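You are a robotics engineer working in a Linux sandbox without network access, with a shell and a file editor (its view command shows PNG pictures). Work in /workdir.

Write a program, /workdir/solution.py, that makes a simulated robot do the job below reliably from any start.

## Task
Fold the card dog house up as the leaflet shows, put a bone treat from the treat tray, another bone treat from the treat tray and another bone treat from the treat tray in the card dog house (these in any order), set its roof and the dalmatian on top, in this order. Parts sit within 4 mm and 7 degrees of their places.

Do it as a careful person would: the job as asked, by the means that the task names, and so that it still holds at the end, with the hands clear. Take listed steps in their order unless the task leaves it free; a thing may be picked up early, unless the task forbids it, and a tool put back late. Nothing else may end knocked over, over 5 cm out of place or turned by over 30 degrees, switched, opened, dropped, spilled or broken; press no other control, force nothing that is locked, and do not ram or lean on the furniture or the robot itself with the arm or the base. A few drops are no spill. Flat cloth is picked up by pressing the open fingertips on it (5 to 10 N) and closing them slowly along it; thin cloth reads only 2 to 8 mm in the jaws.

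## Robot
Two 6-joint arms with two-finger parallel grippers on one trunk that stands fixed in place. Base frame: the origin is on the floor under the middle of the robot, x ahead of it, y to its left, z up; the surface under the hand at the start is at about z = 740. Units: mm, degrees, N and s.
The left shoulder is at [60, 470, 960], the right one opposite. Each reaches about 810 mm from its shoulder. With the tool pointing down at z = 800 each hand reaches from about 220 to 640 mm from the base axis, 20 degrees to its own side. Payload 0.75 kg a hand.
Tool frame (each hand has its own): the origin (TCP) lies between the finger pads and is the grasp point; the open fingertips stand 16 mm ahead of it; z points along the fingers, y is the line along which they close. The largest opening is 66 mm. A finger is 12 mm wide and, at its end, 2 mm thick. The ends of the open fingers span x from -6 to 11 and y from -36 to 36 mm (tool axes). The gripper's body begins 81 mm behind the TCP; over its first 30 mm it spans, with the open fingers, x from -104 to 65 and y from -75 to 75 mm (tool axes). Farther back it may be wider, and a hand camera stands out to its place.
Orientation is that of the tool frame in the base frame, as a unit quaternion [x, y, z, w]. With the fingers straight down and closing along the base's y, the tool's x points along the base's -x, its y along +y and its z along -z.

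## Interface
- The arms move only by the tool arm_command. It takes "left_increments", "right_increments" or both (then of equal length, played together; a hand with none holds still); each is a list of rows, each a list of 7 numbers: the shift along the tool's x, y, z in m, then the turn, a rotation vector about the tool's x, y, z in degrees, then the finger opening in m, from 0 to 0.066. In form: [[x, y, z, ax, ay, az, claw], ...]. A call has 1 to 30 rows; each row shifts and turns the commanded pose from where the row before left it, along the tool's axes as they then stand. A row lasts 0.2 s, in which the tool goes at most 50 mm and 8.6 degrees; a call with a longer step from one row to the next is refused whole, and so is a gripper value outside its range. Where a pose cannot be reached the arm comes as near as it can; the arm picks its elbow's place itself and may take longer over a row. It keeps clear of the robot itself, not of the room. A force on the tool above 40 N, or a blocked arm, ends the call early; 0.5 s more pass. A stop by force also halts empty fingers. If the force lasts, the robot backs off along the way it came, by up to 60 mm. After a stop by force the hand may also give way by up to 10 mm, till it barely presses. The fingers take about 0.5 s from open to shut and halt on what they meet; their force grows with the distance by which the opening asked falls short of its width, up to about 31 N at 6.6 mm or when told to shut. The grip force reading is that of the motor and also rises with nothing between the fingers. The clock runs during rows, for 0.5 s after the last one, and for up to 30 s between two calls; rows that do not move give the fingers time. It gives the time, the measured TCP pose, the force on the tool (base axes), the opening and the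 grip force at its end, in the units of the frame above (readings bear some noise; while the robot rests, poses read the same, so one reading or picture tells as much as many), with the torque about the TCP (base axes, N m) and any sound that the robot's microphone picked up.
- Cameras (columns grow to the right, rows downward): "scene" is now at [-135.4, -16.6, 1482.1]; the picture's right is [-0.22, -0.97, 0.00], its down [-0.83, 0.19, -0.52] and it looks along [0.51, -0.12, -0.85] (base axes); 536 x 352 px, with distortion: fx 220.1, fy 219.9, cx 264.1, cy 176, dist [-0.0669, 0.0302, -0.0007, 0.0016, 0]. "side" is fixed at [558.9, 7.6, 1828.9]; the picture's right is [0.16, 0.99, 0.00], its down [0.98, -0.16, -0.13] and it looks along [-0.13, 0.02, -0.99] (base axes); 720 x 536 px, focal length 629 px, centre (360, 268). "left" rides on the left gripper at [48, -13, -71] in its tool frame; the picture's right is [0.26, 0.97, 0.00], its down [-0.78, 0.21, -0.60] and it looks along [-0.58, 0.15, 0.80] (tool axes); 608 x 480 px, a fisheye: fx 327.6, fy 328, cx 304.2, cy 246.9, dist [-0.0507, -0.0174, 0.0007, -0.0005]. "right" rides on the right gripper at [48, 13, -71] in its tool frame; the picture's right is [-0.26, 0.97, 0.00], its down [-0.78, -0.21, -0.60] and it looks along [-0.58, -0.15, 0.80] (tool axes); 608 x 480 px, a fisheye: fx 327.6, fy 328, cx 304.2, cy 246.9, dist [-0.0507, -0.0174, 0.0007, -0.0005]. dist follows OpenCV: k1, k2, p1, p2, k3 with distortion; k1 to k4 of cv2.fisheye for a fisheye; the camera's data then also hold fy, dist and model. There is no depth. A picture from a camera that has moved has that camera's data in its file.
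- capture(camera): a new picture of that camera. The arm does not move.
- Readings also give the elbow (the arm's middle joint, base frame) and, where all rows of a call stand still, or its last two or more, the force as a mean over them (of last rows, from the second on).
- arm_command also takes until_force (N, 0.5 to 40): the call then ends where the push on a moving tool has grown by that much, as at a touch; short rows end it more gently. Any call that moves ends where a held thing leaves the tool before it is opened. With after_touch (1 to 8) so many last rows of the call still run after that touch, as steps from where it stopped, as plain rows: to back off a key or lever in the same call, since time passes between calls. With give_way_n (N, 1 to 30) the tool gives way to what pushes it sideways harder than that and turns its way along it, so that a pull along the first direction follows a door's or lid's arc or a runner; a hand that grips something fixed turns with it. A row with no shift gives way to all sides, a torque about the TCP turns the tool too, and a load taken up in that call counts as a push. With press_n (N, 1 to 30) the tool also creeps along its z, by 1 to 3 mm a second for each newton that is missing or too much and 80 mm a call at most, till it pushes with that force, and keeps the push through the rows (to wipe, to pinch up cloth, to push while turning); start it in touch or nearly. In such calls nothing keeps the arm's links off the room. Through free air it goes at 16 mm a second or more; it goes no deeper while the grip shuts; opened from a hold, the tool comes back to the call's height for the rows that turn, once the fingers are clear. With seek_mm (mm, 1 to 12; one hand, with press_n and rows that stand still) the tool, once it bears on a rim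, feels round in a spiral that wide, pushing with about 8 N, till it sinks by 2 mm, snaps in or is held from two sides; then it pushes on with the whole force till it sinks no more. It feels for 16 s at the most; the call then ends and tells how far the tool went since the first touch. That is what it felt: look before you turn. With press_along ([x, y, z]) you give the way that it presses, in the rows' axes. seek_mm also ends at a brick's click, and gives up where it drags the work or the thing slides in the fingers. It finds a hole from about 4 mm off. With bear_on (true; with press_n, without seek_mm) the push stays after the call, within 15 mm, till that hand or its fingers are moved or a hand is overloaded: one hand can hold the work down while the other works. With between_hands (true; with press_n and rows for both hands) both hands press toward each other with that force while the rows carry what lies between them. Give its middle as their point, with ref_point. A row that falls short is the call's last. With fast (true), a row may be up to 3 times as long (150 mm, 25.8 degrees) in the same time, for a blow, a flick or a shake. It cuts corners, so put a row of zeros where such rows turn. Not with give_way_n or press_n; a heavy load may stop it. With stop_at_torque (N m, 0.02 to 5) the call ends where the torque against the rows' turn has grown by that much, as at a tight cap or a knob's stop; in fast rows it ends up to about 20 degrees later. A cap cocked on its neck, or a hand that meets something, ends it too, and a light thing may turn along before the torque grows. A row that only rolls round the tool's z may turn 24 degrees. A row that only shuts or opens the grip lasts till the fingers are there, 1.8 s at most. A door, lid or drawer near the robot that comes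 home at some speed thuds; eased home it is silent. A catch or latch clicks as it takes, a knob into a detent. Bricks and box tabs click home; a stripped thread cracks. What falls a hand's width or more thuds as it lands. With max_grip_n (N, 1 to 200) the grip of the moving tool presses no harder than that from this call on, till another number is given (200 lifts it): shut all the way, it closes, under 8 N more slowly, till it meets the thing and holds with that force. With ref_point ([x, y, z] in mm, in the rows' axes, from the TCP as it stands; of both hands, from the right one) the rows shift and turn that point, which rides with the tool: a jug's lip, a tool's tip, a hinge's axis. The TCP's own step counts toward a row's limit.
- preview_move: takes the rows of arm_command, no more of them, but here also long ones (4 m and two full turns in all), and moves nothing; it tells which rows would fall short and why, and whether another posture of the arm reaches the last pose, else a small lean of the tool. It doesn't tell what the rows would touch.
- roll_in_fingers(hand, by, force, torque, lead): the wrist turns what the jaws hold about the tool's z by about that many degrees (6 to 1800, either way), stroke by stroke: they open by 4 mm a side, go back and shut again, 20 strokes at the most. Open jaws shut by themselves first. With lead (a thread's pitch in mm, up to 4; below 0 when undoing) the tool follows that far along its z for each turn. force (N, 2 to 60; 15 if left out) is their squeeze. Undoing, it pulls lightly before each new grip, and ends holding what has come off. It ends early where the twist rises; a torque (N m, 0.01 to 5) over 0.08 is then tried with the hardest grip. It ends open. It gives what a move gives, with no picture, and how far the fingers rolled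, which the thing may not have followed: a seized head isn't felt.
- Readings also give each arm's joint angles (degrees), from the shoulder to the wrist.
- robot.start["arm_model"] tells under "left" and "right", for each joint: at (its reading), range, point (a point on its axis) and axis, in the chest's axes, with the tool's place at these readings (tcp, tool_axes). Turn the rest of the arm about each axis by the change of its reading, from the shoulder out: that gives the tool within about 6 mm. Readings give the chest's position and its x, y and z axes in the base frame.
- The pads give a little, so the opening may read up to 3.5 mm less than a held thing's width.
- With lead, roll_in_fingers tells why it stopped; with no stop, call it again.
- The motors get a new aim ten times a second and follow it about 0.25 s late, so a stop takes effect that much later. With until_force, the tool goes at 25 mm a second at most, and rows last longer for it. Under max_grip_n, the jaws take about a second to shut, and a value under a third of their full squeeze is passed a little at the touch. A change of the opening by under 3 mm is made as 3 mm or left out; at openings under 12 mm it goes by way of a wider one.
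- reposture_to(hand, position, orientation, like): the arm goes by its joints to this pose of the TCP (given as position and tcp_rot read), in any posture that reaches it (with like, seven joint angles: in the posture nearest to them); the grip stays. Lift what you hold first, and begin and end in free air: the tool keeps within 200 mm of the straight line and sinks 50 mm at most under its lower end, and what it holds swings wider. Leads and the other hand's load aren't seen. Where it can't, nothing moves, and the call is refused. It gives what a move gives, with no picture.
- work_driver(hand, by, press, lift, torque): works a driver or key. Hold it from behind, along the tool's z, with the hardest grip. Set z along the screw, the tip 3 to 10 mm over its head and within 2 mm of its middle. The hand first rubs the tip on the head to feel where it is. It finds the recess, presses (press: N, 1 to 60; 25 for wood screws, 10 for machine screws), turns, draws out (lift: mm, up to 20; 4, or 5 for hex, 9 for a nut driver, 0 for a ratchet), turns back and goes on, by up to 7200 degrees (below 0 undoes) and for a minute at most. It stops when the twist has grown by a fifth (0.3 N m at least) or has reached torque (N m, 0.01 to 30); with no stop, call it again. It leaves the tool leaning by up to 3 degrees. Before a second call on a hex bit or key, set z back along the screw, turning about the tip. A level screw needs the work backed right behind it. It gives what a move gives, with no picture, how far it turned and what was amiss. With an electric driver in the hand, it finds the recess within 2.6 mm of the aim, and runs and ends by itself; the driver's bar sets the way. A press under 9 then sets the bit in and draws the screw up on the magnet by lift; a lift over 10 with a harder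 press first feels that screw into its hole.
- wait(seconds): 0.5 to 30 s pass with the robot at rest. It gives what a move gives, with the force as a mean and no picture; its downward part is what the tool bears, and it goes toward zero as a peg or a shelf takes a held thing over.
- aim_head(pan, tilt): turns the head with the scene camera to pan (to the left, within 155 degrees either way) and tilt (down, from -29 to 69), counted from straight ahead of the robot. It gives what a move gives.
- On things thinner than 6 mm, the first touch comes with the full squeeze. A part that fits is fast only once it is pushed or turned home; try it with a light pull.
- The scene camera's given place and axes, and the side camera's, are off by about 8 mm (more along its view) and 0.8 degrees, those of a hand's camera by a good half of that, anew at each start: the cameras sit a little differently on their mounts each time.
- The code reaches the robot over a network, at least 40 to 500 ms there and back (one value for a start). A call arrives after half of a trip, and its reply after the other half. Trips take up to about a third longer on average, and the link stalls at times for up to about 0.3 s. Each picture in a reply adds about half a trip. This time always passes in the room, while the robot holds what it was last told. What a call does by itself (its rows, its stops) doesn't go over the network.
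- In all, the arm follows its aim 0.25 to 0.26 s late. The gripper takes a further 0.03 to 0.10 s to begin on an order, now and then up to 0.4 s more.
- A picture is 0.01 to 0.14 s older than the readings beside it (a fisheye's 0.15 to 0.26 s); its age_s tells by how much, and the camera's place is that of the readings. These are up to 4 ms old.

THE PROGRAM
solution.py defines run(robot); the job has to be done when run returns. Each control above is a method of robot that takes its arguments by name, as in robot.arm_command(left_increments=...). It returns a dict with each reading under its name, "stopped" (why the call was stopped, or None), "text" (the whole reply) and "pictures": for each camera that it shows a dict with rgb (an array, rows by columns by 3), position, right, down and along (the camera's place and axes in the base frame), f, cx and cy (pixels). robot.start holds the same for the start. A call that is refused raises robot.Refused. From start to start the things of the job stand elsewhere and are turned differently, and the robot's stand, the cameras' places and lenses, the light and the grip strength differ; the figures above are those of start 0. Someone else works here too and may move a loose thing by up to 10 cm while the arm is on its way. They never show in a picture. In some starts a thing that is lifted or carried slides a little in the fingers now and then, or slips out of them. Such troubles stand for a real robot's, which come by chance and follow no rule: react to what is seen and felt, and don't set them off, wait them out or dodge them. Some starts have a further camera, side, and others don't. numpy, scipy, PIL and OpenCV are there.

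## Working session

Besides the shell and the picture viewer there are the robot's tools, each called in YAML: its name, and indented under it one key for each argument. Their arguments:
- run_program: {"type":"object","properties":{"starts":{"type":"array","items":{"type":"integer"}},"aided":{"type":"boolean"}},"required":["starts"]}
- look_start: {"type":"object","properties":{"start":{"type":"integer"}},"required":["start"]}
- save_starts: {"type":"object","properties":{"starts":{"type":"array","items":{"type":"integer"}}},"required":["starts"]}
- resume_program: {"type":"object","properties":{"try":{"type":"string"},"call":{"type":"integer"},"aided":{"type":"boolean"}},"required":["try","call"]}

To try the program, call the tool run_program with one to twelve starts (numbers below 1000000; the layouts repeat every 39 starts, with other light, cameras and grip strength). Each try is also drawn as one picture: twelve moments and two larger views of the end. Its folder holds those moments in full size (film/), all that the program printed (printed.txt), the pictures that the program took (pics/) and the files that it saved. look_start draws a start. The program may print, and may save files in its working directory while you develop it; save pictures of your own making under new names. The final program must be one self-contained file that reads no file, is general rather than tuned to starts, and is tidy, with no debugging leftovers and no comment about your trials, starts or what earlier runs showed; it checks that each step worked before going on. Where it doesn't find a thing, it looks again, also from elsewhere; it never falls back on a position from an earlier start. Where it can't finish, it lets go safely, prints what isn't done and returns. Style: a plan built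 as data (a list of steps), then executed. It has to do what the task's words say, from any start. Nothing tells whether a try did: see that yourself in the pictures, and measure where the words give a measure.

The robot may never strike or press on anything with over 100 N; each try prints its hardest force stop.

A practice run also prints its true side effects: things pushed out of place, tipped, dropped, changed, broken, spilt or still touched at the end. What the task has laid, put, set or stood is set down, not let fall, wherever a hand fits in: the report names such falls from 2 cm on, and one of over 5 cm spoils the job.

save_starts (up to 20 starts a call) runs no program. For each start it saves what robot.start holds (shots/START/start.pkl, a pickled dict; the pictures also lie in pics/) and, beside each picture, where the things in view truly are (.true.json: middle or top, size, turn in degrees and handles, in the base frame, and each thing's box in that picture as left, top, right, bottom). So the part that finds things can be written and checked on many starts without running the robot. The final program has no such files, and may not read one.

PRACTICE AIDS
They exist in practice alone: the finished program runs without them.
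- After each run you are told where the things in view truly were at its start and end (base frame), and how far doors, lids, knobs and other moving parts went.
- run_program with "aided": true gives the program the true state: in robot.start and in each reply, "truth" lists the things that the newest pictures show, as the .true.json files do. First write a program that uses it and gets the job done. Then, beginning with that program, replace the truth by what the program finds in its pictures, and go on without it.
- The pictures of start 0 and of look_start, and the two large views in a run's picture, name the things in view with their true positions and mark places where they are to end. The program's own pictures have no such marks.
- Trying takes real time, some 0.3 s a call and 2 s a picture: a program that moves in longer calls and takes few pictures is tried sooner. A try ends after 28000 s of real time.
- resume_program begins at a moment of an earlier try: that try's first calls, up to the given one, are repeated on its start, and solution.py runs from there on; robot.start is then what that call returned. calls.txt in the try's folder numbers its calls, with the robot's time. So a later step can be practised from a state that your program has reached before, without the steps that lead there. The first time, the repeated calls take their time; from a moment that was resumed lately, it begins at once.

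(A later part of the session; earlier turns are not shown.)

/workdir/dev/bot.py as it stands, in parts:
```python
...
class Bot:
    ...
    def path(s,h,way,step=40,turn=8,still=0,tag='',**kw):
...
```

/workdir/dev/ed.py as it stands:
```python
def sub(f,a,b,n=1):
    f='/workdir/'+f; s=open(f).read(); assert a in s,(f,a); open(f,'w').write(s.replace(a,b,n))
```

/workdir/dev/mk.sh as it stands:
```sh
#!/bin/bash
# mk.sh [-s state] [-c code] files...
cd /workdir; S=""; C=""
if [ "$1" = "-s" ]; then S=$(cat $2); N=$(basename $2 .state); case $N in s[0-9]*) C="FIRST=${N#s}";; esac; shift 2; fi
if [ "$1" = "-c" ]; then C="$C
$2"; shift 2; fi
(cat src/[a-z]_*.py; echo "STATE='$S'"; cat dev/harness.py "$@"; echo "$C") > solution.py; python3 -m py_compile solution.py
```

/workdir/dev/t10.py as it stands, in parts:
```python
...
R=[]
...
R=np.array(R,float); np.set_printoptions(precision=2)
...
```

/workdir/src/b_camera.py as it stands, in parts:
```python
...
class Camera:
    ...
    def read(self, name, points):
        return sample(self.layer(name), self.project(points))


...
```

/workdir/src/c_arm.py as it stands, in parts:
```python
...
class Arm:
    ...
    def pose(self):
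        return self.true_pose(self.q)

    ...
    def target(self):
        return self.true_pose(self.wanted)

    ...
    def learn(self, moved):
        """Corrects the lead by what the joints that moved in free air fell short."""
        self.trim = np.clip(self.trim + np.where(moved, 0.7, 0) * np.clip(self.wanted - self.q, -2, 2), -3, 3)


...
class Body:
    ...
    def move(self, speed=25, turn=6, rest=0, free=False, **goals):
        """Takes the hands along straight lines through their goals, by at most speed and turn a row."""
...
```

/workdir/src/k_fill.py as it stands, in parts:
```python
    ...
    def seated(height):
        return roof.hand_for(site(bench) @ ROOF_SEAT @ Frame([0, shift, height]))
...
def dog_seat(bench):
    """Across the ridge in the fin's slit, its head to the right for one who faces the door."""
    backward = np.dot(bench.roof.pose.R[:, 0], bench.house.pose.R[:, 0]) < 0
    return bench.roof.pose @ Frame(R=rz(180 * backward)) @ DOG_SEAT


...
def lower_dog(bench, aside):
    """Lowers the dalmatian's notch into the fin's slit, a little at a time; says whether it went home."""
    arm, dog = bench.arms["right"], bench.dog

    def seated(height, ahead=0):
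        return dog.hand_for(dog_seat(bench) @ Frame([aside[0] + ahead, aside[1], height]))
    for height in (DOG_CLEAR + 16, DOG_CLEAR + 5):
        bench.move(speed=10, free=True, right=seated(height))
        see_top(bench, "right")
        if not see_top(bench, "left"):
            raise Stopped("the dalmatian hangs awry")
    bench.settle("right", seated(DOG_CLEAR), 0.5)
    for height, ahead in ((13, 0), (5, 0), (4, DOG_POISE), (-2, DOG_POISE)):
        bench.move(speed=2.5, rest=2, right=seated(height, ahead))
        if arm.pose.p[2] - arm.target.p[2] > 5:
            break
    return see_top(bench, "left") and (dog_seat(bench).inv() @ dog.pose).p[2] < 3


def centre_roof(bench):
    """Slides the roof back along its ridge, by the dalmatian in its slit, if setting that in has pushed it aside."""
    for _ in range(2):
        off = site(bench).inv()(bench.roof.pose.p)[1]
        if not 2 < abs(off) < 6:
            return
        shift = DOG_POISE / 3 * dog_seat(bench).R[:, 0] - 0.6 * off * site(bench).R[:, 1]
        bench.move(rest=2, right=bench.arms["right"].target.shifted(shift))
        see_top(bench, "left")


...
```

```bash
cd /workdir && tail -12 runs/057_start84/trace.txt | cut -c1-120
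```

```text
  #688 spot l roof True q0.79 rel [  2.4  -2.2 104.7] [0.4 0.1 0.1]
  #688 spot l dog True q0.79 rel [  2.8  -2.6 156.7] [ 0.7 -0.1  0.3]
  #688 lowered (-1.3, 0) True [-0.1 -0.   0.6] lag [-2.2 -0.9  2.5]
  #691 spot l roof True q0.79 rel [  2.4  -2.  104.6] [0.4 0.1 0.1]
  #691 spot l dog True q0.79 rel [  3.1  -1.6 156.8] [0.5 0.2 0.3]
  #694 spot l roof True q0.78 rel [  3.3  -0.6 104.5] [0.4 0.  0.1]
  #694 spot l dog True q0.79 rel [  4.2  -0.1 156.8] [0.4 0.2 0.3]
  #698 spot l roof True q0.79 rel [  3.4  -0.5 104.6] [0.4 0.1 0.2]
  #698 spot l dog True q1.00 rel [  3.5  -0.4 156.7] [ 0.9 -0.6  0.7]
STEP 12 set the dalmatian on top True calls 698 clock None real 315
>> All steps are done.
MARK end 701
```

```bash
cd /workdir && grep -B2 lowered runs/057_start84/trace.txt | grep -v "^--" | cut -c1-110; grep -A3 "spot r dog" runs/057_start84/trace.txt | cut -c1-110; grep -E "^#(59[0-9]|60[0-9]|61[0-9]|62[0-9]) " runs/057_start84/forces.txt | grep -v wait | sed 's/ l F.* r F/ F/; s/ q\[.*//' | cut -c1-90
```

```text
  #607 spot l roof True q0.82 rel [  2.9   1.9 104.7] [ 0.4 -0.1  0.3]
  #607 spot l dog True q0.79 rel [  2.9   3.8 166.3] [ 1.1 -0.4  0.1]
  #607 lowered (0, 0) False [-0.1  2.3 10.2] lag [-0.4  2.6  5.1]
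  #623 spot l roof True q0.82 rel [  2.9   1.  104.6] [ 0.5 -0.   0.2]
  #623 spot l dog True q0.79 rel [  3.4   2.3 166.4] [ 1.1 -0.   0.4]
  #623 lowered (0, 0) False [ 0.1  1.8 10.4] lag [0.2 1.8 5.2]
  #638 spot l roof True q0.90 rel [  2.6   0.9 104.7] [0.5 0.  0.2]
  #638 spot l dog True q0.79 rel [  2.8   5.3 178.8] [ 1.2 -0.3  0.2]
  #638 lowered (0, 1.3) False [-0.2  5.  22.6] lag [-0.2  3.4  9.6]
  #655 spot l roof True q0.82 rel [  2.6   1.  104.6] [0.5 0.1 0.1]
  #655 spot l dog True q0.79 rel [  5.    0.3 166.2] [ 0.6 -0.2  0.4]
  #655 lowered (0, -1.3) False [ 1.9 -0.1 10.1] lag [-0.7  1.2  6. ]
  #670 spot l roof True q0.89 rel [  2.7  -1.4 104.6] [0.4 0.1 0.1]
  #670 spot l dog True q0.79 rel [  5.    0.  176.1] [ 1.3 -0.6  0.6]
  #670 lowered (1.3, 0) False [ 1.8  2.  20. ] lag [0.4 1.9 7.1]
  #688 spot l roof True q0.79 rel [  2.4  -2.2 104.7] [0.4 0.1 0.1]
  #688 spot l dog True q0.79 rel [  2.8  -2.6 156.7] [ 0.7 -0.1  0.3]
  #688 lowered (-1.3, 0) True [-0.1 -0.   0.6] lag [-2.2 -0.9  2.5]
  #579 spot r dog True q1.00 rel [ -66.4 -364.1   63.2] [ -0.2  -0.2 -98.2]
  #587 took right 1.4
  #594 spot r roof True q0.86 rel [  2.1   1.2 104.3] [ 0.2  0.  -0.1]
  #595 spot l roof True q0.90 rel [  2.3   2.  104.2] [0.6 0.1 0.3]
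#590 watch/travel F[-5. -7. -2.] |9| p[360.  -3. 961.]
#591 put_dog/watch F[-4. -7. -2.] |8| p[360.  -3. 961.]
#592 <genexpr>/lower_dog F[-3. -5. -2.] |6| p[360.  -3. 956.]
#596 <genexpr>/lower_dog F[ 6. 10.  2.] |12| p[365.  -6. 942.]
#600 lower_dog/settle F[ 7. 10.  1.] |12| p[363.  -5. 934.]
#601 lower_dog/settle F[-1. -2. -1.] |3| p[363.  -5. 934.]
#602 lower_dog/settle F[-5. -8. -2.] |10| p[364.  -5. 941.]
#603 lower_dog/settle F[ 1. -1.  2.] |2| p[362.  -3. 938.]
#604 <genexpr>/lower_dog F[4. 5. 1.] |6| p[362.  -2. 932.]
#605 <genexpr>/lower_dog F[ 1.  2. 14.] |14| p[362.  -1. 924.]
#608 <genexpr>/lower_dog F[-5. -8. -2.] |10| p[362.  -4. 953.]
#612 <genexpr>/lower_dog F[6. 9. 1.] |11| p[362.  -4. 945.]
#616 lower_dog/settle F[ 7. 10.  1.] |13| p[364.  -6. 937.]
#617 lower_dog/settle F[-3. -5. -1.] |6| p[362.  -5. 937.]
#618 lower_dog/settle F[-5. -8. -2.] |9| p[363.  -5. 940.]
#619 lower_dog/settle F[ 7. 10.  2.] |12| p[362.  -4. 937.]
#620 <genexpr>/lower_dog F[6. 8. 2.] |10| p[363.  -3. 931.]
#621 <genexpr>/lower_dog F[-4. -6.  4.] |8| p[363.  -3. 924.]
#624 <genexpr>/lower_dog F[-6. -9. -3.] |11| p[363.  -2. 954.]
#628 <genexpr>/lower_dog F[ 7. 11.  0.] |13| p[363.  -3. 940.]
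```

```bash
cd /workdir && grep -h "lowered.*False" runs/05[23]_*/trace.txt; cat > dev/e.py <<'E'
from ed import sub
sub('src/k_fill.py','''        bench.move(speed=2.5, rest=2, right=seated(height, ahead))
        if arm.pose.p[2] - arm.target.p[2] > 5:
            break
''','''        before = arm.q
        bench.move(speed=2.5, rest=2, right=seated(height, ahead))
        if arm.pose.p[2] - arm.target.p[2] > 5.5:
            break
        if not ahead:
            arm.learn(np.abs(arm.q - before) > 0.15)
''')
E
python3 -c "import sys; sys.path.insert(0,'dev'); exec(open('dev/e.py').read())" && dev/mk.sh -s runs/052_start84/s12.state
```

```text
  #591 lowered (0, 0) False [0.3 0.4 7.1] lag [ 2.  -0.7  3.3]
  #608 lowered (0, 0) False [-0.  -2.5 10.4] lag [0.  2.5 5.2]
  #569 lowered (0, 0) False [-2.2 -0.7 10. ] lag [2.3 0.7 5.2]
```

resume_program:
  try: "052_start84"
  call: 569

```text
start 84: the program ran to its end; ended at 1206 s after 122 calls; force stops 0; side effects: none; picture: runs/058_start84/film.png
truly, at the start (base frame, mm): card dog house middle [345.0, 31.0, 741.0], turned 165.0 degrees; bone treat middle [438.0, 262.0, 753.0], turned -100.0 degrees; card dog house inside top [344.0, 27.0, 742.0], turned 165.0 degrees; bone treat middle [322.0, 306.0, 753.0], turned -114.0 degrees; bone treat middle [380.0, 284.0, 753.0], turned -107.0 degrees; red dog house roof middle [438.0, -321.0, 792.0], turned -23.0 degrees; stamped dalmatian middle [289.0, -365.0, 804.0], turned -99.0 degrees; card dog house left back ear middle [413.0, -71.0, 741.0], turned to 0.0 degrees (shut 90.0, open 0.0); card dog house back gable middle [319.0, -63.0, 741.0], turned to -0.0 degrees (shut 90.0, open 0.0); card dog house left outer wall middle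 [439.0, 5.0, 741.0], turned to 0.0 degrees (shut 90.0, open 0.0); card dog house left wall top middle [466.0, -2.0, 741.0], turned to -0.0 degrees (shut 90.0, open 0.0); card dog house front gable middle [371.0, 125.0, 741.0], turned to -0.0 degrees (shut 90.0, open 0.0); card dog house right front ear middle [277.0, 134.0, 741.0], turned to 0.0 degrees (shut 90.0, open 0.0); card dog house left inner wall middle [493.0, -10.0, 741.0], turned to -0.0 degrees (shut 90.0, open 0.0); card dog house right back ear middle [234.0, -22.0, 741.0], turned to 0.0 degrees (shut 90.0, open 0.0); card dog house right outer wall middle [252.0, 57.0, 741.0], turned to -0.0 degrees (shut 90.0, open 0.0)
truly, at the end (base frame, mm): card dog house middle [368.0, -2.0, 741.0], turned -1.0 degrees; red dog house roof middle [368.0, -1.0, 825.0], turned -1.0 degrees; stamped dalmatian middle [368.0, -1.0, 897.0], turned -1.0 degrees; roof holder middle [366.0, -377.0, 754.0], turned -99.0 degrees; treat tray middle [380.0, 284.0, 746.0], turned -107.0 degrees; card dog house front gable middle [367.0, -59.0, 783.0], turned to 89.4 degrees (shut 90.0, open 0.0); card dog house back gable middle [369.0, 54.0, 783.0], turned to 89.2 degrees (shut 90.0, open 0.0); card dog house left front ear middle [299.0, -32.0, 766.0], turned to 89.5 degrees (shut 90.0, open 0.0)
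truly, parts that move: card dog house left back ear turns from 90 (shut) to 0 (open) degrees: 0 at the start, 0 to 89.5 on the way, 89.5 at the end; card dog house back gable turns from 90 (shut) to 0 (open) degrees: -0 at the start, -0 to 89.2 on the way, 89.2 at the end; card dog house left outer wall turns from 90 (shut) to 0 (open) degrees: 0 at the start, 0 to 89.5 on the way, 89.5 at the end; card dog house left wall top turns from 90 (shut) to 0 (open) degrees: -0 at the start, -0 to -0 on the way, -0 at the end; card dog house front gable turns from 90 (shut) to 0 (open) degrees: -0 at the start, -0 to 89.4 on the way, 89.4 at the end; card dog house right front ear turns from 90 (shut) to 0 (open) degrees: 0 at the start, 0 to 0 on the way, 0 at the end; card dog house left inner wall turns from 90 (shut) to 0 (open) degrees: -0 at the start, -0 to -0 on the way, -0 at the end; card dog house right back ear turns from 90 (shut) to 0 (open) degrees: 0 at the start, 0 to 0 on the way, 0 at the end
All steps are done.
```

```bash
cd /workdir && tail -11 runs/058_start84/trace.txt | cut -c1-120; grep -c lowered runs/058_start84/trace.txt
```

```text
  #678 spot l dog True q0.79 rel [  5.2   3.6 156.4] [1.1 0.1 0.4]
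  #678 lowered (0, 1.3) True [0.1 0.2 0.6] lag [-1.1  2.1  2.6]
  #681 spot l roof True q0.78 rel [  4.8   2.7 104.5] [0.4 0.  0.3]
  #681 spot l dog True q0.79 rel [  5.1   1.8 156.4] [ 1.  -0.   0.5]
  #684 spot l roof True q0.78 rel [  5.4   2.1 104.8] [0.4 0.4 0.2]
  #684 spot l dog True q0.79 rel [  5.9   1.2 157.1] [ 0.9 -0.1  0.7]
  #688 spot l roof True q0.79 rel [  5.    2.1 104.6] [0.5 0.1 0.3]
  #688 spot l dog True q1.00 rel [  4.9   1.7 156.6] [-0.2 -0.5  0.3]
STEP 12 set the dalmatian on top True calls 688 clock None real 229
>> All steps are done.
MARK end 691
4
```

```bash
cd /workdir && grep -E "lowered|took|>>|spot l dog" runs/058_start84/trace.txt | cut -c1-110; grep -E "^#(60[0-9]|61[0-9]|62[0-9]|63[0-9]) " runs/058_start84/forces.txt | grep -v wait | sed 's/ l F.* r F/ F/; s/ q\[.*//' | cut -c1-90
```

```text
  #585 took right 1.4
  #593 spot l dog True q0.79 rel [  1.7   1.6 197.7] [ 0.2 -0.6  0. ]
  #597 spot l dog True q0.79 rel [  1.2   2.9 184.9] [1.1 0.5 0.1]
  #607 spot l dog True q0.79 rel [  3.9   2.9 156.6] [ 0.6 -0.1  0.4]
  #607 lowered (0, 0) True [0.3 1.  0.7] lag [-1.3  1.7  2.6]
  #610 spot l dog True q0.79 rel [  3.6   1.8 156.6] [ 0.7 -0.1  0.5]
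  #613 spot l dog True q0.79 rel [  3.4   1.3 156.6] [ 0.8 -0.1  0.7]
  #617 spot l dog True q1.00 rel [ -0.4   1.1 156.7] [ 0.5 -4.8  0.4]
  #626 took right 1.4
  #632 spot l dog True q0.79 rel [  4.    2.  190.7] [0.3 0.8 0.4]
  #636 spot l dog True q0.79 rel [  6.2  -1.7 189.1] [ 0.8 -0.6  0.5]
  #643 spot l dog True q0.79 rel [  6.2   0.7 179.2] [ 1.  -0.7  0.4]
  #643 lowered (0, 0) False [ 2.5  1.8 23. ] lag [ 2.3  1.5 10.1]
  #647 spot l dog True q0.79 rel [  4.9  -2.  198.2] [ 0.4 -0.4  0.4]
  #651 spot l dog True q0.79 rel [  5.4  -0.8 190.1] [ 0.8 -0.4  0.4]
  #660 spot l dog True q0.79 rel [  5.7   0.8 165.9] [ 0.7 -0.3  0.5]
  #660 lowered (0, 0) False [ 2.1  0.5 10.1] lag [-0.6  1.6  5.9]
  #664 spot l dog True q0.79 rel [  4.6   0.1 189.8] [-0.1  0.2  0.2]
  #668 spot l dog True q0.79 rel [  3.9   1.7 184.8] [0.5 0.2 0.3]
  #678 spot l dog True q0.79 rel [  5.2   3.6 156.4] [1.1 0.1 0.4]
  #678 lowered (0, 1.3) True [0.1 0.2 0.6] lag [-1.1  2.1  2.6]
  #681 spot l dog True q0.79 rel [  5.1   1.8 156.4] [ 1.  -0.   0.5]
  #684 spot l dog True q0.79 rel [  5.9   1.2 157.1] [ 0.9 -0.1  0.7]
  #688 spot l dog True q1.00 rel [  4.9   1.7 156.6] [-0.2 -0.5  0.3]
>> All steps are done.
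#600 lower_dog/settle F[-3. -4. -3.] |6| p[363.  -4. 938.]
#601 lower_dog/settle F[6. 9. 1.] |11| p[362.  -4. 938.]
#602 <genexpr>/lower_dog F[4. 9. 1.] |10| p[362.  -2. 930.]
#603 <genexpr>/lower_dog F[1. 2. 2.] |3| p[363.  -3. 918.]
#604 <genexpr>/lower_dog F[-5. -8. -2.] |10| p[363.  -3. 916.]
#605 <genexpr>/lower_dog F[ 1.  3. 12.] |13| p[364.  -2. 914.]
#608 put_dog/centre_roof F[5. 8. 4.] |11| p[363.  -3. 914.]
#611 put_dog/centre_roof F[6. 9. 3.] |11| p[363.  -3. 914.]
#614 put_dog/let_go F[-4. -7. -2.] |8| p[363.  -4. 915.]
#615 let_go/rise F[-5. -8. -3.] |10| p[364. -10. 989.]
#618 fetch_dog/travel F[ 7. 11.  2.] |13| p[359.  -3. 987.]
#619 fetch_dog/grasp F[3. 4. 1.] |5| p[355.  -8. 919.]
#620 grasp/settle F[-5. -8. -2.] |9| p[356.  -5. 927.]
#621 grasp/settle F[-4. -7. -1.] |8| p[358.  -3. 925.]
#622 grasp/settle F[ 2.  4. -0.] |5| p[359.  -4. 926.]
#623 grasp/settle F[ 2.  2. -0.] |3| p[356.  -4. 922.]
#624 fetch_dog/grasp F[0. 1. 3.] |3| p[361.  -4. 915.]
#625 fetch_dog/grasp F[-1. -2.  4.] |5| p[361.  -4. 914.]
#626 fetch_dog/grasp F[ 1. -0. -3.] |4| p[361.  -5. 937.]
#627 travel/rise F[-0.  0. -2.] |3| p[360.  -5. 950.]
#628 put_dog/travel F[-6. -8. -2.] |10| p[367.  -4. 957.]
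#629 <genexpr>/lower_dog F[4. 7. 1.] |9| p[367.  -3. 950.]
#633 <genexpr>/lower_dog F[ 7. 10.  2.] |12| p[368.  -7. 947.]
#637 lower_dog/settle F[2. 2. 3.] |4| p[367.  -7. 937.]
#638 lower_dog/settle F[-3. -4. -2.] |5| p[365.  -6. 940.]
#639 lower_dog/settle F[1. 2. 1.] |3| p[366.  -6. 939.]
```

```bash
cd /workdir && cat > dev/e.py <<'E'
from ed import sub
sub('src/k_fill.py','if not 2 < abs(off) < 6:','if not 3 < abs(off) < 7:')
sub('src/k_fill.py','DOG_POISE / 3 * dog_seat(bench).R[:, 0] - 0.6 * off','DOG_POISE / 2 * dog_seat(bench).R[:, 0] - 0.6 * off')
E
python3 -c "import sys; sys.path.insert(0,'dev'); exec(open('dev/e.py').read())" && cat src/[a-z]_*.py > solution.py && python3 -m py_compile solution.py && cp -r src /tmp/src_059 && wc -l solution.py && awk 'length>120' solution.py | wc -l; grep -nE "open\(|pickle|truth|trace|harness|start [0-9]|trial|debug|TODO" solution.py; grep -n "#" solution.py | grep -v -- "-----" | cut -c1-150; md5sum solution.py
```

```text
2257 solution.py
0
915:        trials = np.tile(self.belief["folds"], (len(choices), 1))
916:        trials[:, columns] = np.reshape(choices, (len(choices), -1))
917:        scores = [self.judge_folds(camera, evidence, folds, moving) for folds in trials]
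918:        self.set_folds(dict(zip(hinges, trials[np.argmax(scores), columns])), 2)
417:STICTION = vec(0.13, 0.80, 0.36, 0.22, 0.22, 0.15)      # degrees by which each joint trails its command
418:SOFTNESS = vec(1.33, 0.22, 0.25, 5.4, 1.5, 5.5)         # degrees per N m
1512:# The left hand folds while the right one holds the card. Goals are given in a flap's frame:
1513:# the house's frame turned so that its y points out along that flap, toward the left hand.
1849:# It stands with a gable toward the left hand. Goals are given in its site:
1850:# the house's frame, turned so that its y points to the left.
1857:ROOF_LEEWAY = -0.3      # the right hand tends to take the roof to the left as it sets the dalmatian in
2070:DOG_CLEAR = 24.0        # height over its seat at which its foot is clear of the fin
2071:DOG_POISE = 2.5         # shift toward its head that brings its weight over the fin
8a8a39b8752bc818caf72d7ceba997a0  solution.py
```

run_program:
  starts: [102,103,104,105,106,107,108,109,110,111,112,113]

```text
start 102: the program ran to its end; ended at 1188 s after 564 calls; force stops 0; side effects: none; picture: runs/059_start102/film.png
truly, at the start (base frame, mm): card dog house middle [368.0, 122.0, 741.0], turned 103.0 degrees; bone treat middle [428.0, 378.0, 753.0], turned 73.0 degrees; card dog house inside top [364.0, 121.0, 742.0], turned 103.0 degrees; bone treat middle [368.0, 392.0, 753.0], turned 80.0 degrees; bone treat middle [308.0, 407.0, 753.0], turned 87.0 degrees; red dog house roof middle [433.0, -268.0, 792.0], turned 165.0 degrees; stamped dalmatian middle [280.0, -270.0, 804.0], turned -73.0 degrees; card dog house left inner wall middle [404.0, -27.0, 741.0], turned to -0.0 degrees (shut 90.0, open 0.0); card dog house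 left wall top middle [397.0, 0.0, 741.0], turned to -0.0 degrees (shut 90.0, open 0.0); card dog house left back ear middle [311.0, 13.0, 741.0], turned to 0.0 degrees (shut 90.0, open 0.0); treat tray middle [368.0, 392.0, 746.0], turned 80.0 degrees; card dog house left outer wall middle [390.0, 28.0, 741.0], turned to 0.0 degrees (shut 90.0, open 0.0); card dog house right inner wall middle [332.0, 271.0, 741.0], turned to -0.0 degrees (shut 90.0, open 0.0); card dog house right wall top middle [339.0, 244.0, 741.0], turned to -0.0 degrees (shut 90.0, open 0.0); card dog house left front ear middle [468.0, 50.0, 741.0], turned to -0.0 degrees (shut 90.0, open 0.0); card dog house back gable middle [273.0, 99.0, 741.0], turned to -0.0 degrees (shut 90.0, open 0.0)
truly, at the end (base frame, mm): card dog house middle [365.0, -7.0, 741.0], turned 0.0 degrees; bone treat middle [365.0, -4.0, 750.0], turned -89.0 degrees; card dog house inside top [365.0, -3.0, 742.0], turned 0.0 degrees; bone treat middle [333.0, -5.0, 750.0], turned -91.0 degrees; bone treat middle [397.0, -6.0, 750.0], turned -90.0 degrees; red dog house roof middle [365.0, -8.0, 825.0], turned -180.0 degrees; stamped dalmatian middle [365.0, -8.0, 897.0], turned 0.0 degrees; treat tray middle [368.0, 392.0, 746.0], turned 80.0 degrees; roof holder middle [355.0, -247.0, 754.0], turned -73.0 degrees; card dog house front gable middle [365.0, -63.0, 783.0], turned to 90.1 degrees (shut 90.0, open 0.0); card dog house back gable middle [364.0, 48.0, 783.0], turned to 90.8 degrees (shut 90.0, open 0.0); card dog house left front ear middle [296.0, -39.0, 765.0], turned to 89.5 degrees (shut 90.0, open 0.0); card dog house left back ear middle [296.0, 23.0, 765.0], turned to 89.5 degrees (shut 90.0, open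 0.0)
truly, parts that move: card dog house left inner wall turns from 90 (shut) to 0 (open) degrees: -0 at the start, -0 to 101.6 on the way, 92.3 at the end; card dog house left wall top turns from 90 (shut) to 0 (open) degrees: -0 at the start, -0 to 99.8 on the way, 88 at the end; card dog house left back ear turns from 90 (shut) to 0 (open) degrees: 0 at the start, -27.5 to 148.4 on the way, 89.5 at the end; card dog house left outer wall turns from 90 (shut) to 0 (open) degrees: 0 at the start, -0.3 to 90.4 on the way, 89.5 at the end; card dog house right inner wall turns from 90 (shut) to 0 (open) degrees: -0 at the start, -0.1 to 101.1 on the way, 91.6 at the end; card dog house right wall top turns from 90 (shut) to 0 (open) degrees: -0 at the start, -0 to 100.5 on the way, 88.4 at the end; card dog house left front ear turns from 90 (shut) to 0 (open) degrees: -0 at the start, -27.5 to 140.5 on the way, 89.5 at the end; card dog house back gable turns from 90 (shut) to 0 (open) degrees: -0 at the start, -0 to 152.5 on the way, 90.8 at the end
All steps are done.

start 103: the program ran to its end; ended at 1024 s after 578 calls; force stops 0; side effects: none; picture: runs/059_start103/film.png
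truly, at the start (base frame, mm): card dog house middle [439.0, 36.0, 741.0], turned 62.0 degrees; bone treat middle [514.0, 325.0, 753.0], turned 48.0 degrees; card dog house inside top [435.0, 38.0, 742.0], turned 62.0 degrees; bone treat middle [557.0, 281.0, 753.0], turned 41.0 degrees; bone treat middle [470.0, 369.0, 753.0], turned 55.0 degrees; red dog house roof middle [511.0, -438.0, 792.0], turned 123.0 degrees; stamped dalmatian middle [392.0, -390.0, 804.0], turned -80.0 degrees; card dog house left inner wall middle [368.0, -100.0, 741.0], turned to -0.0 degrees (shut 90.0, open 0.0); card dog house left wall top middle [381.0, -75.0, 741.0], turned to -0.0 degrees (shut 90.0, open 0.0); card dog house left outer wall middle [394.0, -50.0, 741.0], turned to 0.0 degrees (shut 90.0, open 0.0); card dog house left back ear middle [325.0, -9.0, 741.0], turned to 0.0 degrees (shut 90.0, open 0.0); card dog house left front ear middle [467.0, -84.0, 741.0], turned to -0.0 degrees (shut 90.0, open 0.0); card dog house right back ear middle [411.0, 156.0, 741.0], turned to 0.0 degrees (shut 90.0, open 0.0); card dog house back gable middle [352.0, 81.0, 741.0], turned to -0.0 degrees (shut 90.0, open 0.0); card dog house right wall top middle [497.0, 147.0, 741.0], turned to -0.0 degrees (shut 90.0, open 0.0); card dog house right outer wall middle [484.0, 122.0, 741.0], turned to 0.0 degrees (shut 90.0, open 0.0)
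truly, at the end (base frame, mm): card dog house middle [374.0, -13.0, 741.0], turned 179.0 degrees; bone treat middle [373.0, -9.0, 750.0], turned -89.0 degrees; card dog house inside top [374.0, -17.0, 742.0], turned 179.0 degrees; bone treat middle [343.0, -11.0, 750.0], turned -90.0 degrees; bone treat middle [407.0, -11.0, 750.0], turned 90.0 degrees; red dog house roof middle [374.0, -13.0, 825.0], turned 179.0 degrees; stamped dalmatian middle [375.0, -12.0, 897.0], turned 179.0 degrees; roof holder middle [469.0, -376.0, 754.0], turned -80.0 degrees; treat tray middle [514.0, 325.0, 746.0], turned 48.0 degrees; card dog house back gable middle [374.0, -69.0, 783.0], turned to 89.9 degrees (shut 90.0, open 0.0); card dog house right back ear middle [305.0, -44.0, 765.0], turned to 89.5 degrees (shut 90.0, open 0.0); card dog house front gable middle [375.0, 44.0, 783.0], turned to 88.8 degrees (shut 90.0, open 0.0); card dog house right wall top middle [306.0, -12.0, 793.0], turned to 89.5 degrees (shut 90.0, open 0.0)
truly, parts that move: card dog house left inner wall turns from 90 (shut) to 0 (open) degrees: -0 at the start, -0.1 to 98.7 on the way, 91.2 at the end; card dog house left wall top turns from 90 (shut) to 0 (open) degrees: -0 at the start, -0 to 100.5 on the way, 88.9 at the end; card dog house left outer wall turns from 90 (shut) to 0 (open) degrees: 0 at the start, -0.1 to 90.4 on the way, 89.5 at the end; card dog house left back ear turns from 90 (shut) to 0 (open) degrees: 0 at the start, -27.5 to 156.1 on the way, 89.5 at the end; card dog house left front ear turns from 90 (shut) to 0 (open) degrees: -0 at the start, -25.5 to 137.9 on the way, 89.5 at the end; card dog house right back ear turns from 90 (shut) to 0 (open) degrees: 0 at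 the start, -27.5 to 138.7 on the way, 89.5 at the end; card dog house back gable turns from 90 (shut) to 0 (open) degrees: -0 at the start, -0 to 152.6 on the way, 89.9 at the end; card dog house right wall top turns from 90 (shut) to 0 (open) degrees: -0 at the start, -0 to 100.9 on the way, 89.5 at the end
All steps are done.

start 104: the program ran to its end; ended at 1371 s after 644 calls; force stops 0; side effects: none; picture: runs/059_start104/film.png
truly, at the start (base frame, mm): card dog house middle [487.0, -17.0, 741.0], turned -82.0 degrees; bone treat middle [327.0, 280.0, 753.0], turned -179.0 degrees; card dog house inside top [491.0, -16.0, 742.0], turned -82.0 degrees; bone treat middle [324.0, 218.0, 753.0], turned -172.0 degrees; bone treat middle [329.0, 342.0, 753.0], turned 174.0 degrees; red dog house roof middle [481.0, -359.0, 792.0], turned 172.0 degrees; stamped dalmatian middle [318.0, -358.0, 804.0], turned -109.0 degrees; card dog house right front ear middle [421.0, -120.0, 741.0], turned to 0.0 degrees (shut 90.0, open 0.0); treat tray middle [327.0, 280.0, 746.0], turned -179.0 degrees; card dog house left front ear middle [395.0, 64.0, 741.0], turned to -0.0 degrees (shut 90.0, open 0.0); card dog house front gable middle [391.0, -31.0, 741.0], turned to -0.0 degrees (shut 90.0, open 0.0); card dog house left inner wall middle [466.0, 135.0, 741.0], turned to -0.0 degrees (shut 90.0, open 0.0); card dog house left wall top middle [470.0, 107.0, 741.0], turned to -0.0 degrees (shut 90.0, open 0.0); card dog house left outer wall middle [474.0, 79.0, 741.0], turned to 0.0 degrees (shut 90.0, open 0.0); card dog house right outer wall middle [501.0, -113.0, 741.0], turned to 0.0 degrees (shut 90.0, open 0.0); card dog house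 right wall top middle [505.0, -141.0, 741.0], turned to -0.0 degrees (shut 90.0, open 0.0)
truly, at the end (base frame, mm): card dog house middle [373.0, -34.0, 741.0], turned -179.0 degrees; bone treat middle [372.0, -30.0, 750.0], turned -88.0 degrees; card dog house inside top [373.0, -38.0, 742.0], turned -179.0 degrees; bone treat middle [337.0, -31.0, 750.0], turned -90.0 degrees; bone treat middle [403.0, -33.0, 750.0], turned -89.0 degrees; red dog house roof middle [373.0, -32.0, 825.0], turned -179.0 degrees; stamped dalmatian middle [373.0, -32.0, 897.0], turned -179.0 degrees; roof holder middle [392.0, -382.0, 754.0], turned -109.0 degrees; treat tray middle [327.0, 280.0, 746.0], turned -179.0 degrees; card dog house back gable middle [374.0, -91.0, 783.0], turned to 88.7 degrees (shut 90.0, open 0.0); card dog house right back ear middle [305.0, -67.0, 766.0], turned to 89.5 degrees (shut 90.0, open 0.0); card dog house right wall top middle [304.0, -35.0, 793.0], turned to 89.2 degrees (shut 90.0, open 0.0); card dog house right outer wall middle [302.0, -35.0, 767.0], turned to 89.5 degrees (shut 90.0, open 0.0); card dog house right inner wall middle [307.0, -35.0, 768.0], turned to 90.5 degrees (shut 90.0, open 0.0)
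truly, parts that move: card dog house right front ear turns from 90 (shut) to 0 (open) degrees: 0 at the start, -23 to 147.6 on the way, 89.5 at the end; card dog house left front ear turns from 90 (shut) to 0 (open) degrees: -0 at the start, -23 to 142.1 on the way, 89.5 at the end; card dog house front gable turns from 90 (shut) to 0 (open) degrees: -0 at the start, -0 to 150.7 on the way, 88.5 at the end; card dog house left inner wall turns from 90 (shut) to 0 (open) degrees: -0 at the start, -0 to 104.1 on the way, 90.5 at the end; card dog house left wall top turns from 90 (shut) to 0 (open) degrees: -0 at the start, -0 to 103.4 on the way, 89.8 at the end; card dog house left outer wall turns from 90 (shut) to 0 (open) degrees: 0 at the start, -0.1 to 90.5 on the way, 89.5 at the end; card dog house right outer wall turns from 90 (shut) to 0 (open) degrees: 0 at the start, -0.1 to 90.5 on the way, 89.5 at the end; card dog house right wall top turns from 90 (shut) to 0 (open) degrees: -0 at the start, -0 to 101.9 on the way, 89.2 at the end
All steps are done.

start 105: the program ran to its end; ended at 1076 s after 589 calls; force stops 0; side effects: none; picture: runs/059_start105/film.png
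truly, at the start (base frame, mm): card dog house middle [452.0, 44.0, 741.0], turned -109.0 degrees; bone treat middle [331.0, 300.0, 753.0], turned 166.0 degrees; card dog house inside top [455.0, 43.0, 742.0], turned -109.0 degrees; bone treat middle [382.0, 413.0, 753.0], turned 152.0 degrees; bone treat middle [357.0, 357.0, 753.0], turned 159.0 degrees; red dog house roof middle [450.0, -313.0, 796.0], turned -24.0 degrees; stamped dalmatian middle [311.0, -345.0, 804.0], turned -69.0 degrees; treat tray middle [357.0, 357.0, 746.0], turned 159.0 degrees; card dog house left inner wall middle [503.0, 188.0, 741.0], turned to -0.0 degrees (shut 90.0, open 0.0); card dog house left wall top middle [493.0, 162.0, 741.0], turned to -0.0 degrees (shut 90.0, open 0.0); card dog house left front ear middle [407.0, 158.0, 741.0], turned to -0.0 degrees (shut 90.0, open 0.0); card dog house right front ear middle [345.0, -17.0, 741.0], turned to 0.0 degrees (shut 90.0, open 0.0); card dog house left outer wall middle [484.0, 135.0, 741.0], turned to 0.0 degrees (shut 90.0, open 0.0); card dog house right inner wall middle [401.0, -101.0, 741.0], turned to -0.0 degrees (shut 90.0, open 0.0); card dog house right wall top middle [410.0, -74.0, 741.0], turned to -0.0 degrees (shut 90.0, open 0.0); card dog house right outer wall middle [419.0, -48.0, 741.0], turned to 0.0 degrees (shut 90.0, open 0.0)
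truly, at the end (base frame, mm): card dog house middle [372.0, -14.0, 741.0], turned -2.0 degrees; bone treat middle [373.0, -13.0, 750.0], turned -91.0 degrees; card dog house inside top [372.0, -10.0, 742.0], turned -2.0 degrees; bone treat middle [336.0, -9.0, 750.0], turned -91.0 degrees; bone treat middle [406.0, -15.0, 750.0], turned -90.0 degrees; red dog house roof middle [372.0, -13.0, 825.0], turned -2.0 degrees; stamped dalmatian middle [372.0, -13.0, 897.0], turned -1.0 degrees; treat tray middle [357.0, 357.0, 746.0], turned 159.0 degrees; roof holder middle [384.0, -317.0, 754.0], turned -69.0 degrees; card dog house front gable middle [370.0, -71.0, 783.0], turned to 88.9 degrees (shut 90.0, open 0.0); card dog house left front ear middle [302.0, -44.0, 766.0], turned to 89.5 degrees (shut 90.0, open 0.0); card dog house back gable middle [373.0, 43.0, 783.0], turned to 89.0 degrees (shut 90.0, open 0.0); card dog house left wall top middle [303.0, -12.0, 793.0], turned to 90.0 degrees (shut 90.0, open 0.0)
truly, parts that move: card dog house left inner wall turns from 90 (shut) to 0 (open) degrees: -0 at the start, -0.1 to 105 on the way, 90.4 at the end; card dog house left wall top turns from 90 (shut) to 0 (open) degrees: -0 at the start, -0 to 103.9 on the way, 90 at the end; card dog house left front ear turns from 90 (shut) to 0 (open) degrees: -0 at the start, -26.4 to 140.3 on the way, 89.5 at the end; card dog house right front ear turns from 90 (shut) to 0 (open) degrees: 0 at the start, -26.4 to 152.5 on the way, 89.5 at the end; card dog house left outer wall turns from 90 (shut) to 0 (open) degrees: 0 at the start, -0.4 to 90.5 on the way, 89.5 at the end; card dog house right inner wall turns from 90 (shut) to 0 (open) degrees: -0 at the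 start, -0 to 105.1 on the way, 92.7 at the end; card dog house right wall top turns from 90 (shut) to 0 (open) degrees: -0 at the start, -0 to 100.4 on the way, 87.4 at the end; card dog house right outer wall turns from 90 (shut) to 0 (open) degrees: 0 at the start, -0.3 to 90.5 on the way, 89.5 at the end
All steps are done.

start 106: the program ran to its end; ended at 1028 s after 572 calls; force stops 0; side effects: none; picture: runs/059_start106/film.png
truly, at the start (base frame, mm): card dog house middle [330.0, 157.0, 741.0], turned -85.0 degrees; bone treat middle [389.0, 460.0, 753.0], turned 165.0 degrees; card dog house inside top [334.0, 158.0, 742.0], turned -85.0 degrees; bone treat middle [409.0, 518.0, 753.0], turned 158.0 degrees; bone treat middle [369.0, 401.0, 753.0], turned 172.0 degrees; red dog house roof middle [430.0, -165.0, 792.0], turned -78.0 degrees; stamped dalmatian middle [286.0, -251.0, 804.0], turned -66.0 degrees; card dog house right inner wall middle [342.0, 5.0, 741.0], turned to -0.0 degrees (shut 90.0, open 0.0); card dog house right wall top middle [340.0, 33.0, 741.0], turned to -0.0 degrees (shut 90.0, open 0.0); card dog house right front ear middle [257.0, 58.0, 741.0], turned to 0.0 degrees (shut 90.0, open 0.0); card dog house right outer wall middle [338.0, 61.0, 741.0], turned to 0.0 degrees (shut 90.0, open 0.0); card dog house right back ear middle [418.0, 72.0, 741.0], turned to 0.0 degrees (shut 90.0, open 0.0); card dog house front gable middle [232.0, 149.0, 741.0], turned to -0.0 degrees (shut 90.0, open 0.0); card dog house back gable middle [427.0, 166.0, 741.0], turned to -0.0 degrees (shut 90.0, open 0.0); treat tray middle [389.0, 460.0, 746.0], turned 165.0 degrees; roof holder middle [357.0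, -219.0, 754.0], turned -66.0 degrees
truly, at the end (base frame, mm): card dog house middle [321.0, 14.0, 741.0], turned 180.0 degrees; bone treat middle [320.0, 15.0, 750.0], turned -90.0 degrees; card dog house inside top [321.0, 10.0, 742.0], turned 180.0 degrees; bone treat middle [287.0, 15.0, 750.0], turned -90.0 degrees; bone treat middle [355.0, 13.0, 750.0], turned -90.0 degrees; red dog house roof middle [321.0, 13.0, 825.0], turned 0.0 degrees; stamped dalmatian middle [321.0, 14.0, 897.0], turned 180.0 degrees; treat tray middle [389.0, 460.0, 746.0], turned 165.0 degrees; roof holder middle [357.0, -219.0, 754.0], turned -66.0 degrees; card dog house front gable middle [321.0, 71.0, 783.0], turned to 88.9 degrees (shut 90.0, open 0.0); card dog house back gable middle [321.0, -43.0, 783.0], turned to 88.9 degrees (shut 90.0, open 0.0); card dog house right front ear middle [252.0, 46.0, 766.0], turned to 89.5 degrees (shut 90.0, open 0.0); card dog house right wall top middle [252.0, 14.0, 793.0], turned to 89.3 degrees (shut 90.0, open 0.0)
truly, parts that move: card dog house right inner wall turns from 90 (shut) to 0 (open) degrees: -0 at the start, -0 to 96.4 on the way, 90.8 at the end; card dog house right wall top turns from 90 (shut) to 0 (open) degrees: -0 at the start, -0 to 101.9 on the way, 89.3 at the end; card dog house right front ear turns from 90 (shut) to 0 (open) degrees: 0 at the start, -28 to 156.5 on the way, 89.5 at the end; card dog house right outer wall turns from 90 (shut) to 0 (open) degrees: 0 at the start, -0.2 to 90.5 on the way, 89.5 at the end; card dog house right back ear turns from 90 (shut) to 0 (open) degrees: 0 at the start, -27.5 to 140.7 on the way, 89.5 at the end; card dog house front gable turns from 90 (shut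) to 0 (open) degrees: -0 at the start, -0 to 153.3 on the way, 88.9 at the end; card dog house back gable turns from 90 (shut) to 0 (open) degrees: -0 at the start, -0 to 152.7 on the way, 88.9 at the end; card dog house left inner wall turns from 90 (shut) to 0 (open) degrees: -0 at the start, -0.1 to 98.2 on the way, 90.9 at the end
All steps are done.

start 107: the program ran to its end; ended at 1178 s after 570 calls; force stops 0; side effects: none; picture: runs/059_start107/film.png
truly, at the start (base frame, mm): card dog house middle [373.0, 45.0, 741.0], turned -87.0 degrees; bone treat middle [374.0, 382.0, 753.0], turned 35.0 degrees; card dog house inside top [377.0, 45.0, 742.0], turned -87.0 degrees; bone treat middle [406.0, 329.0, 753.0], turned 28.0 degrees; bone treat middle [342.0, 435.0, 753.0], turned 42.0 degrees; red dog house roof middle [401.0, -271.0, 792.0], turned -178.0 degrees; stamped dalmatian middle [282.0, -330.0, 804.0], turned -96.0 degrees; card dog house right outer wall middle [378.0, -52.0, 741.0], turned to 0.0 degrees (shut 90.0, open 0.0); card dog house right wall top middle [379.0, -80.0, 741.0], turned to -0.0 degrees (shut 90.0, open 0.0); card dog house right front ear middle [297.0, -52.0, 741.0], turned to 0.0 degrees (shut 90.0, open 0.0); card dog house right inner wall middle [381.0, -108.0, 741.0], turned to -0.0 degrees (shut 90.0, open 0.0); card dog house right back ear middle [458.0, -44.0, 741.0], turned to 0.0 degrees (shut 90.0, open 0.0); card dog house front gable middle [276.0, 40.0, 741.0], turned to -0.0 degrees (shut 90.0, open 0.0); card dog house back gable middle [471.0, 49.0, 741.0], turned to -0.0 degrees (shut 90.0, open 0.0); card dog house left inner wall middle [366.0, 198.0, 741.0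], turned to -0.0 degrees (shut 90.0, open 0.0); card dog house left outer wall middle [368.0, 142.0, 741.0], turned to 0.0 degrees (shut 90.0, open 0.0)
truly, at the end (base frame, mm): card dog house middle [366.0, -2.0, 741.0], turned -1.0 degrees; bone treat middle [367.0, 2.0, 750.0], turned 89.0 degrees; card dog house inside top [366.0, 2.0, 742.0], turned -1.0 degrees; bone treat middle [334.0, 0.0, 750.0], turned 89.0 degrees; bone treat middle [400.0, -3.0, 750.0], turned 89.0 degrees; red dog house roof middle [366.0, -2.0, 825.0], turned 179.0 degrees; stamped dalmatian middle [366.0, -2.0, 897.0], turned -1.0 degrees; roof holder middle [359.0, -338.0, 754.0], turned -96.0 degrees; treat tray middle [374.0, 382.0, 746.0], turned 35.0 degrees; card dog house front gable middle [365.0, -59.0, 783.0], turned to 88.9 degrees (shut 90.0, open 0.0); card dog house back gable middle [367.0, 55.0, 783.0], turned to 88.7 degrees (shut 90.0, open 0.0); card dog house left front ear middle [297.0, -33.0, 766.0], turned to 89.5 degrees (shut 90.0, open 0.0); card dog house left back ear middle [298.0, 31.0, 766.0], turned to 89.5 degrees (shut 90.0, open 0.0)
truly, parts that move: card dog house right outer wall turns from 90 (shut) to 0 (open) degrees: 0 at the start, -0.1 to 90.4 on the way, 89.5 at the end; card dog house right wall top turns from 90 (shut) to 0 (open) degrees: -0 at the start, -0 to 100.6 on the way, 90.1 at the end; card dog house right front ear turns from 90 (shut) to 0 (open) degrees: 0 at the start, -27.5 to 151.1 on the way, 89.5 at the end; card dog house right inner wall turns from 90 (shut) to 0 (open) degrees: -0 at the start, -0 to 104.5 on the way, 90 at the end; card dog house right back ear turns from 90 (shut) to 0 (open) degrees: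 0 at the start, -26.8 to 138.5 on the way, 89.5 at the end; card dog house front gable turns from 90 (shut) to 0 (open) degrees: -0 at the start, -0 to 152.6 on the way, 88.9 at the end; card dog house back gable turns from 90 (shut) to 0 (open) degrees: -0 at the start, -0 to 151.9 on the way, 88.7 at the end; card dog house left inner wall turns from 90 (shut) to 0 (open) degrees: -0 at the start, -0 to 97.5 on the way, 92.2 at the end
All steps are done.

start 108: the program ran to its end; ended at 1198 s after 575 calls; force stops 0; side effects: none; picture: runs/059_start108/film.png
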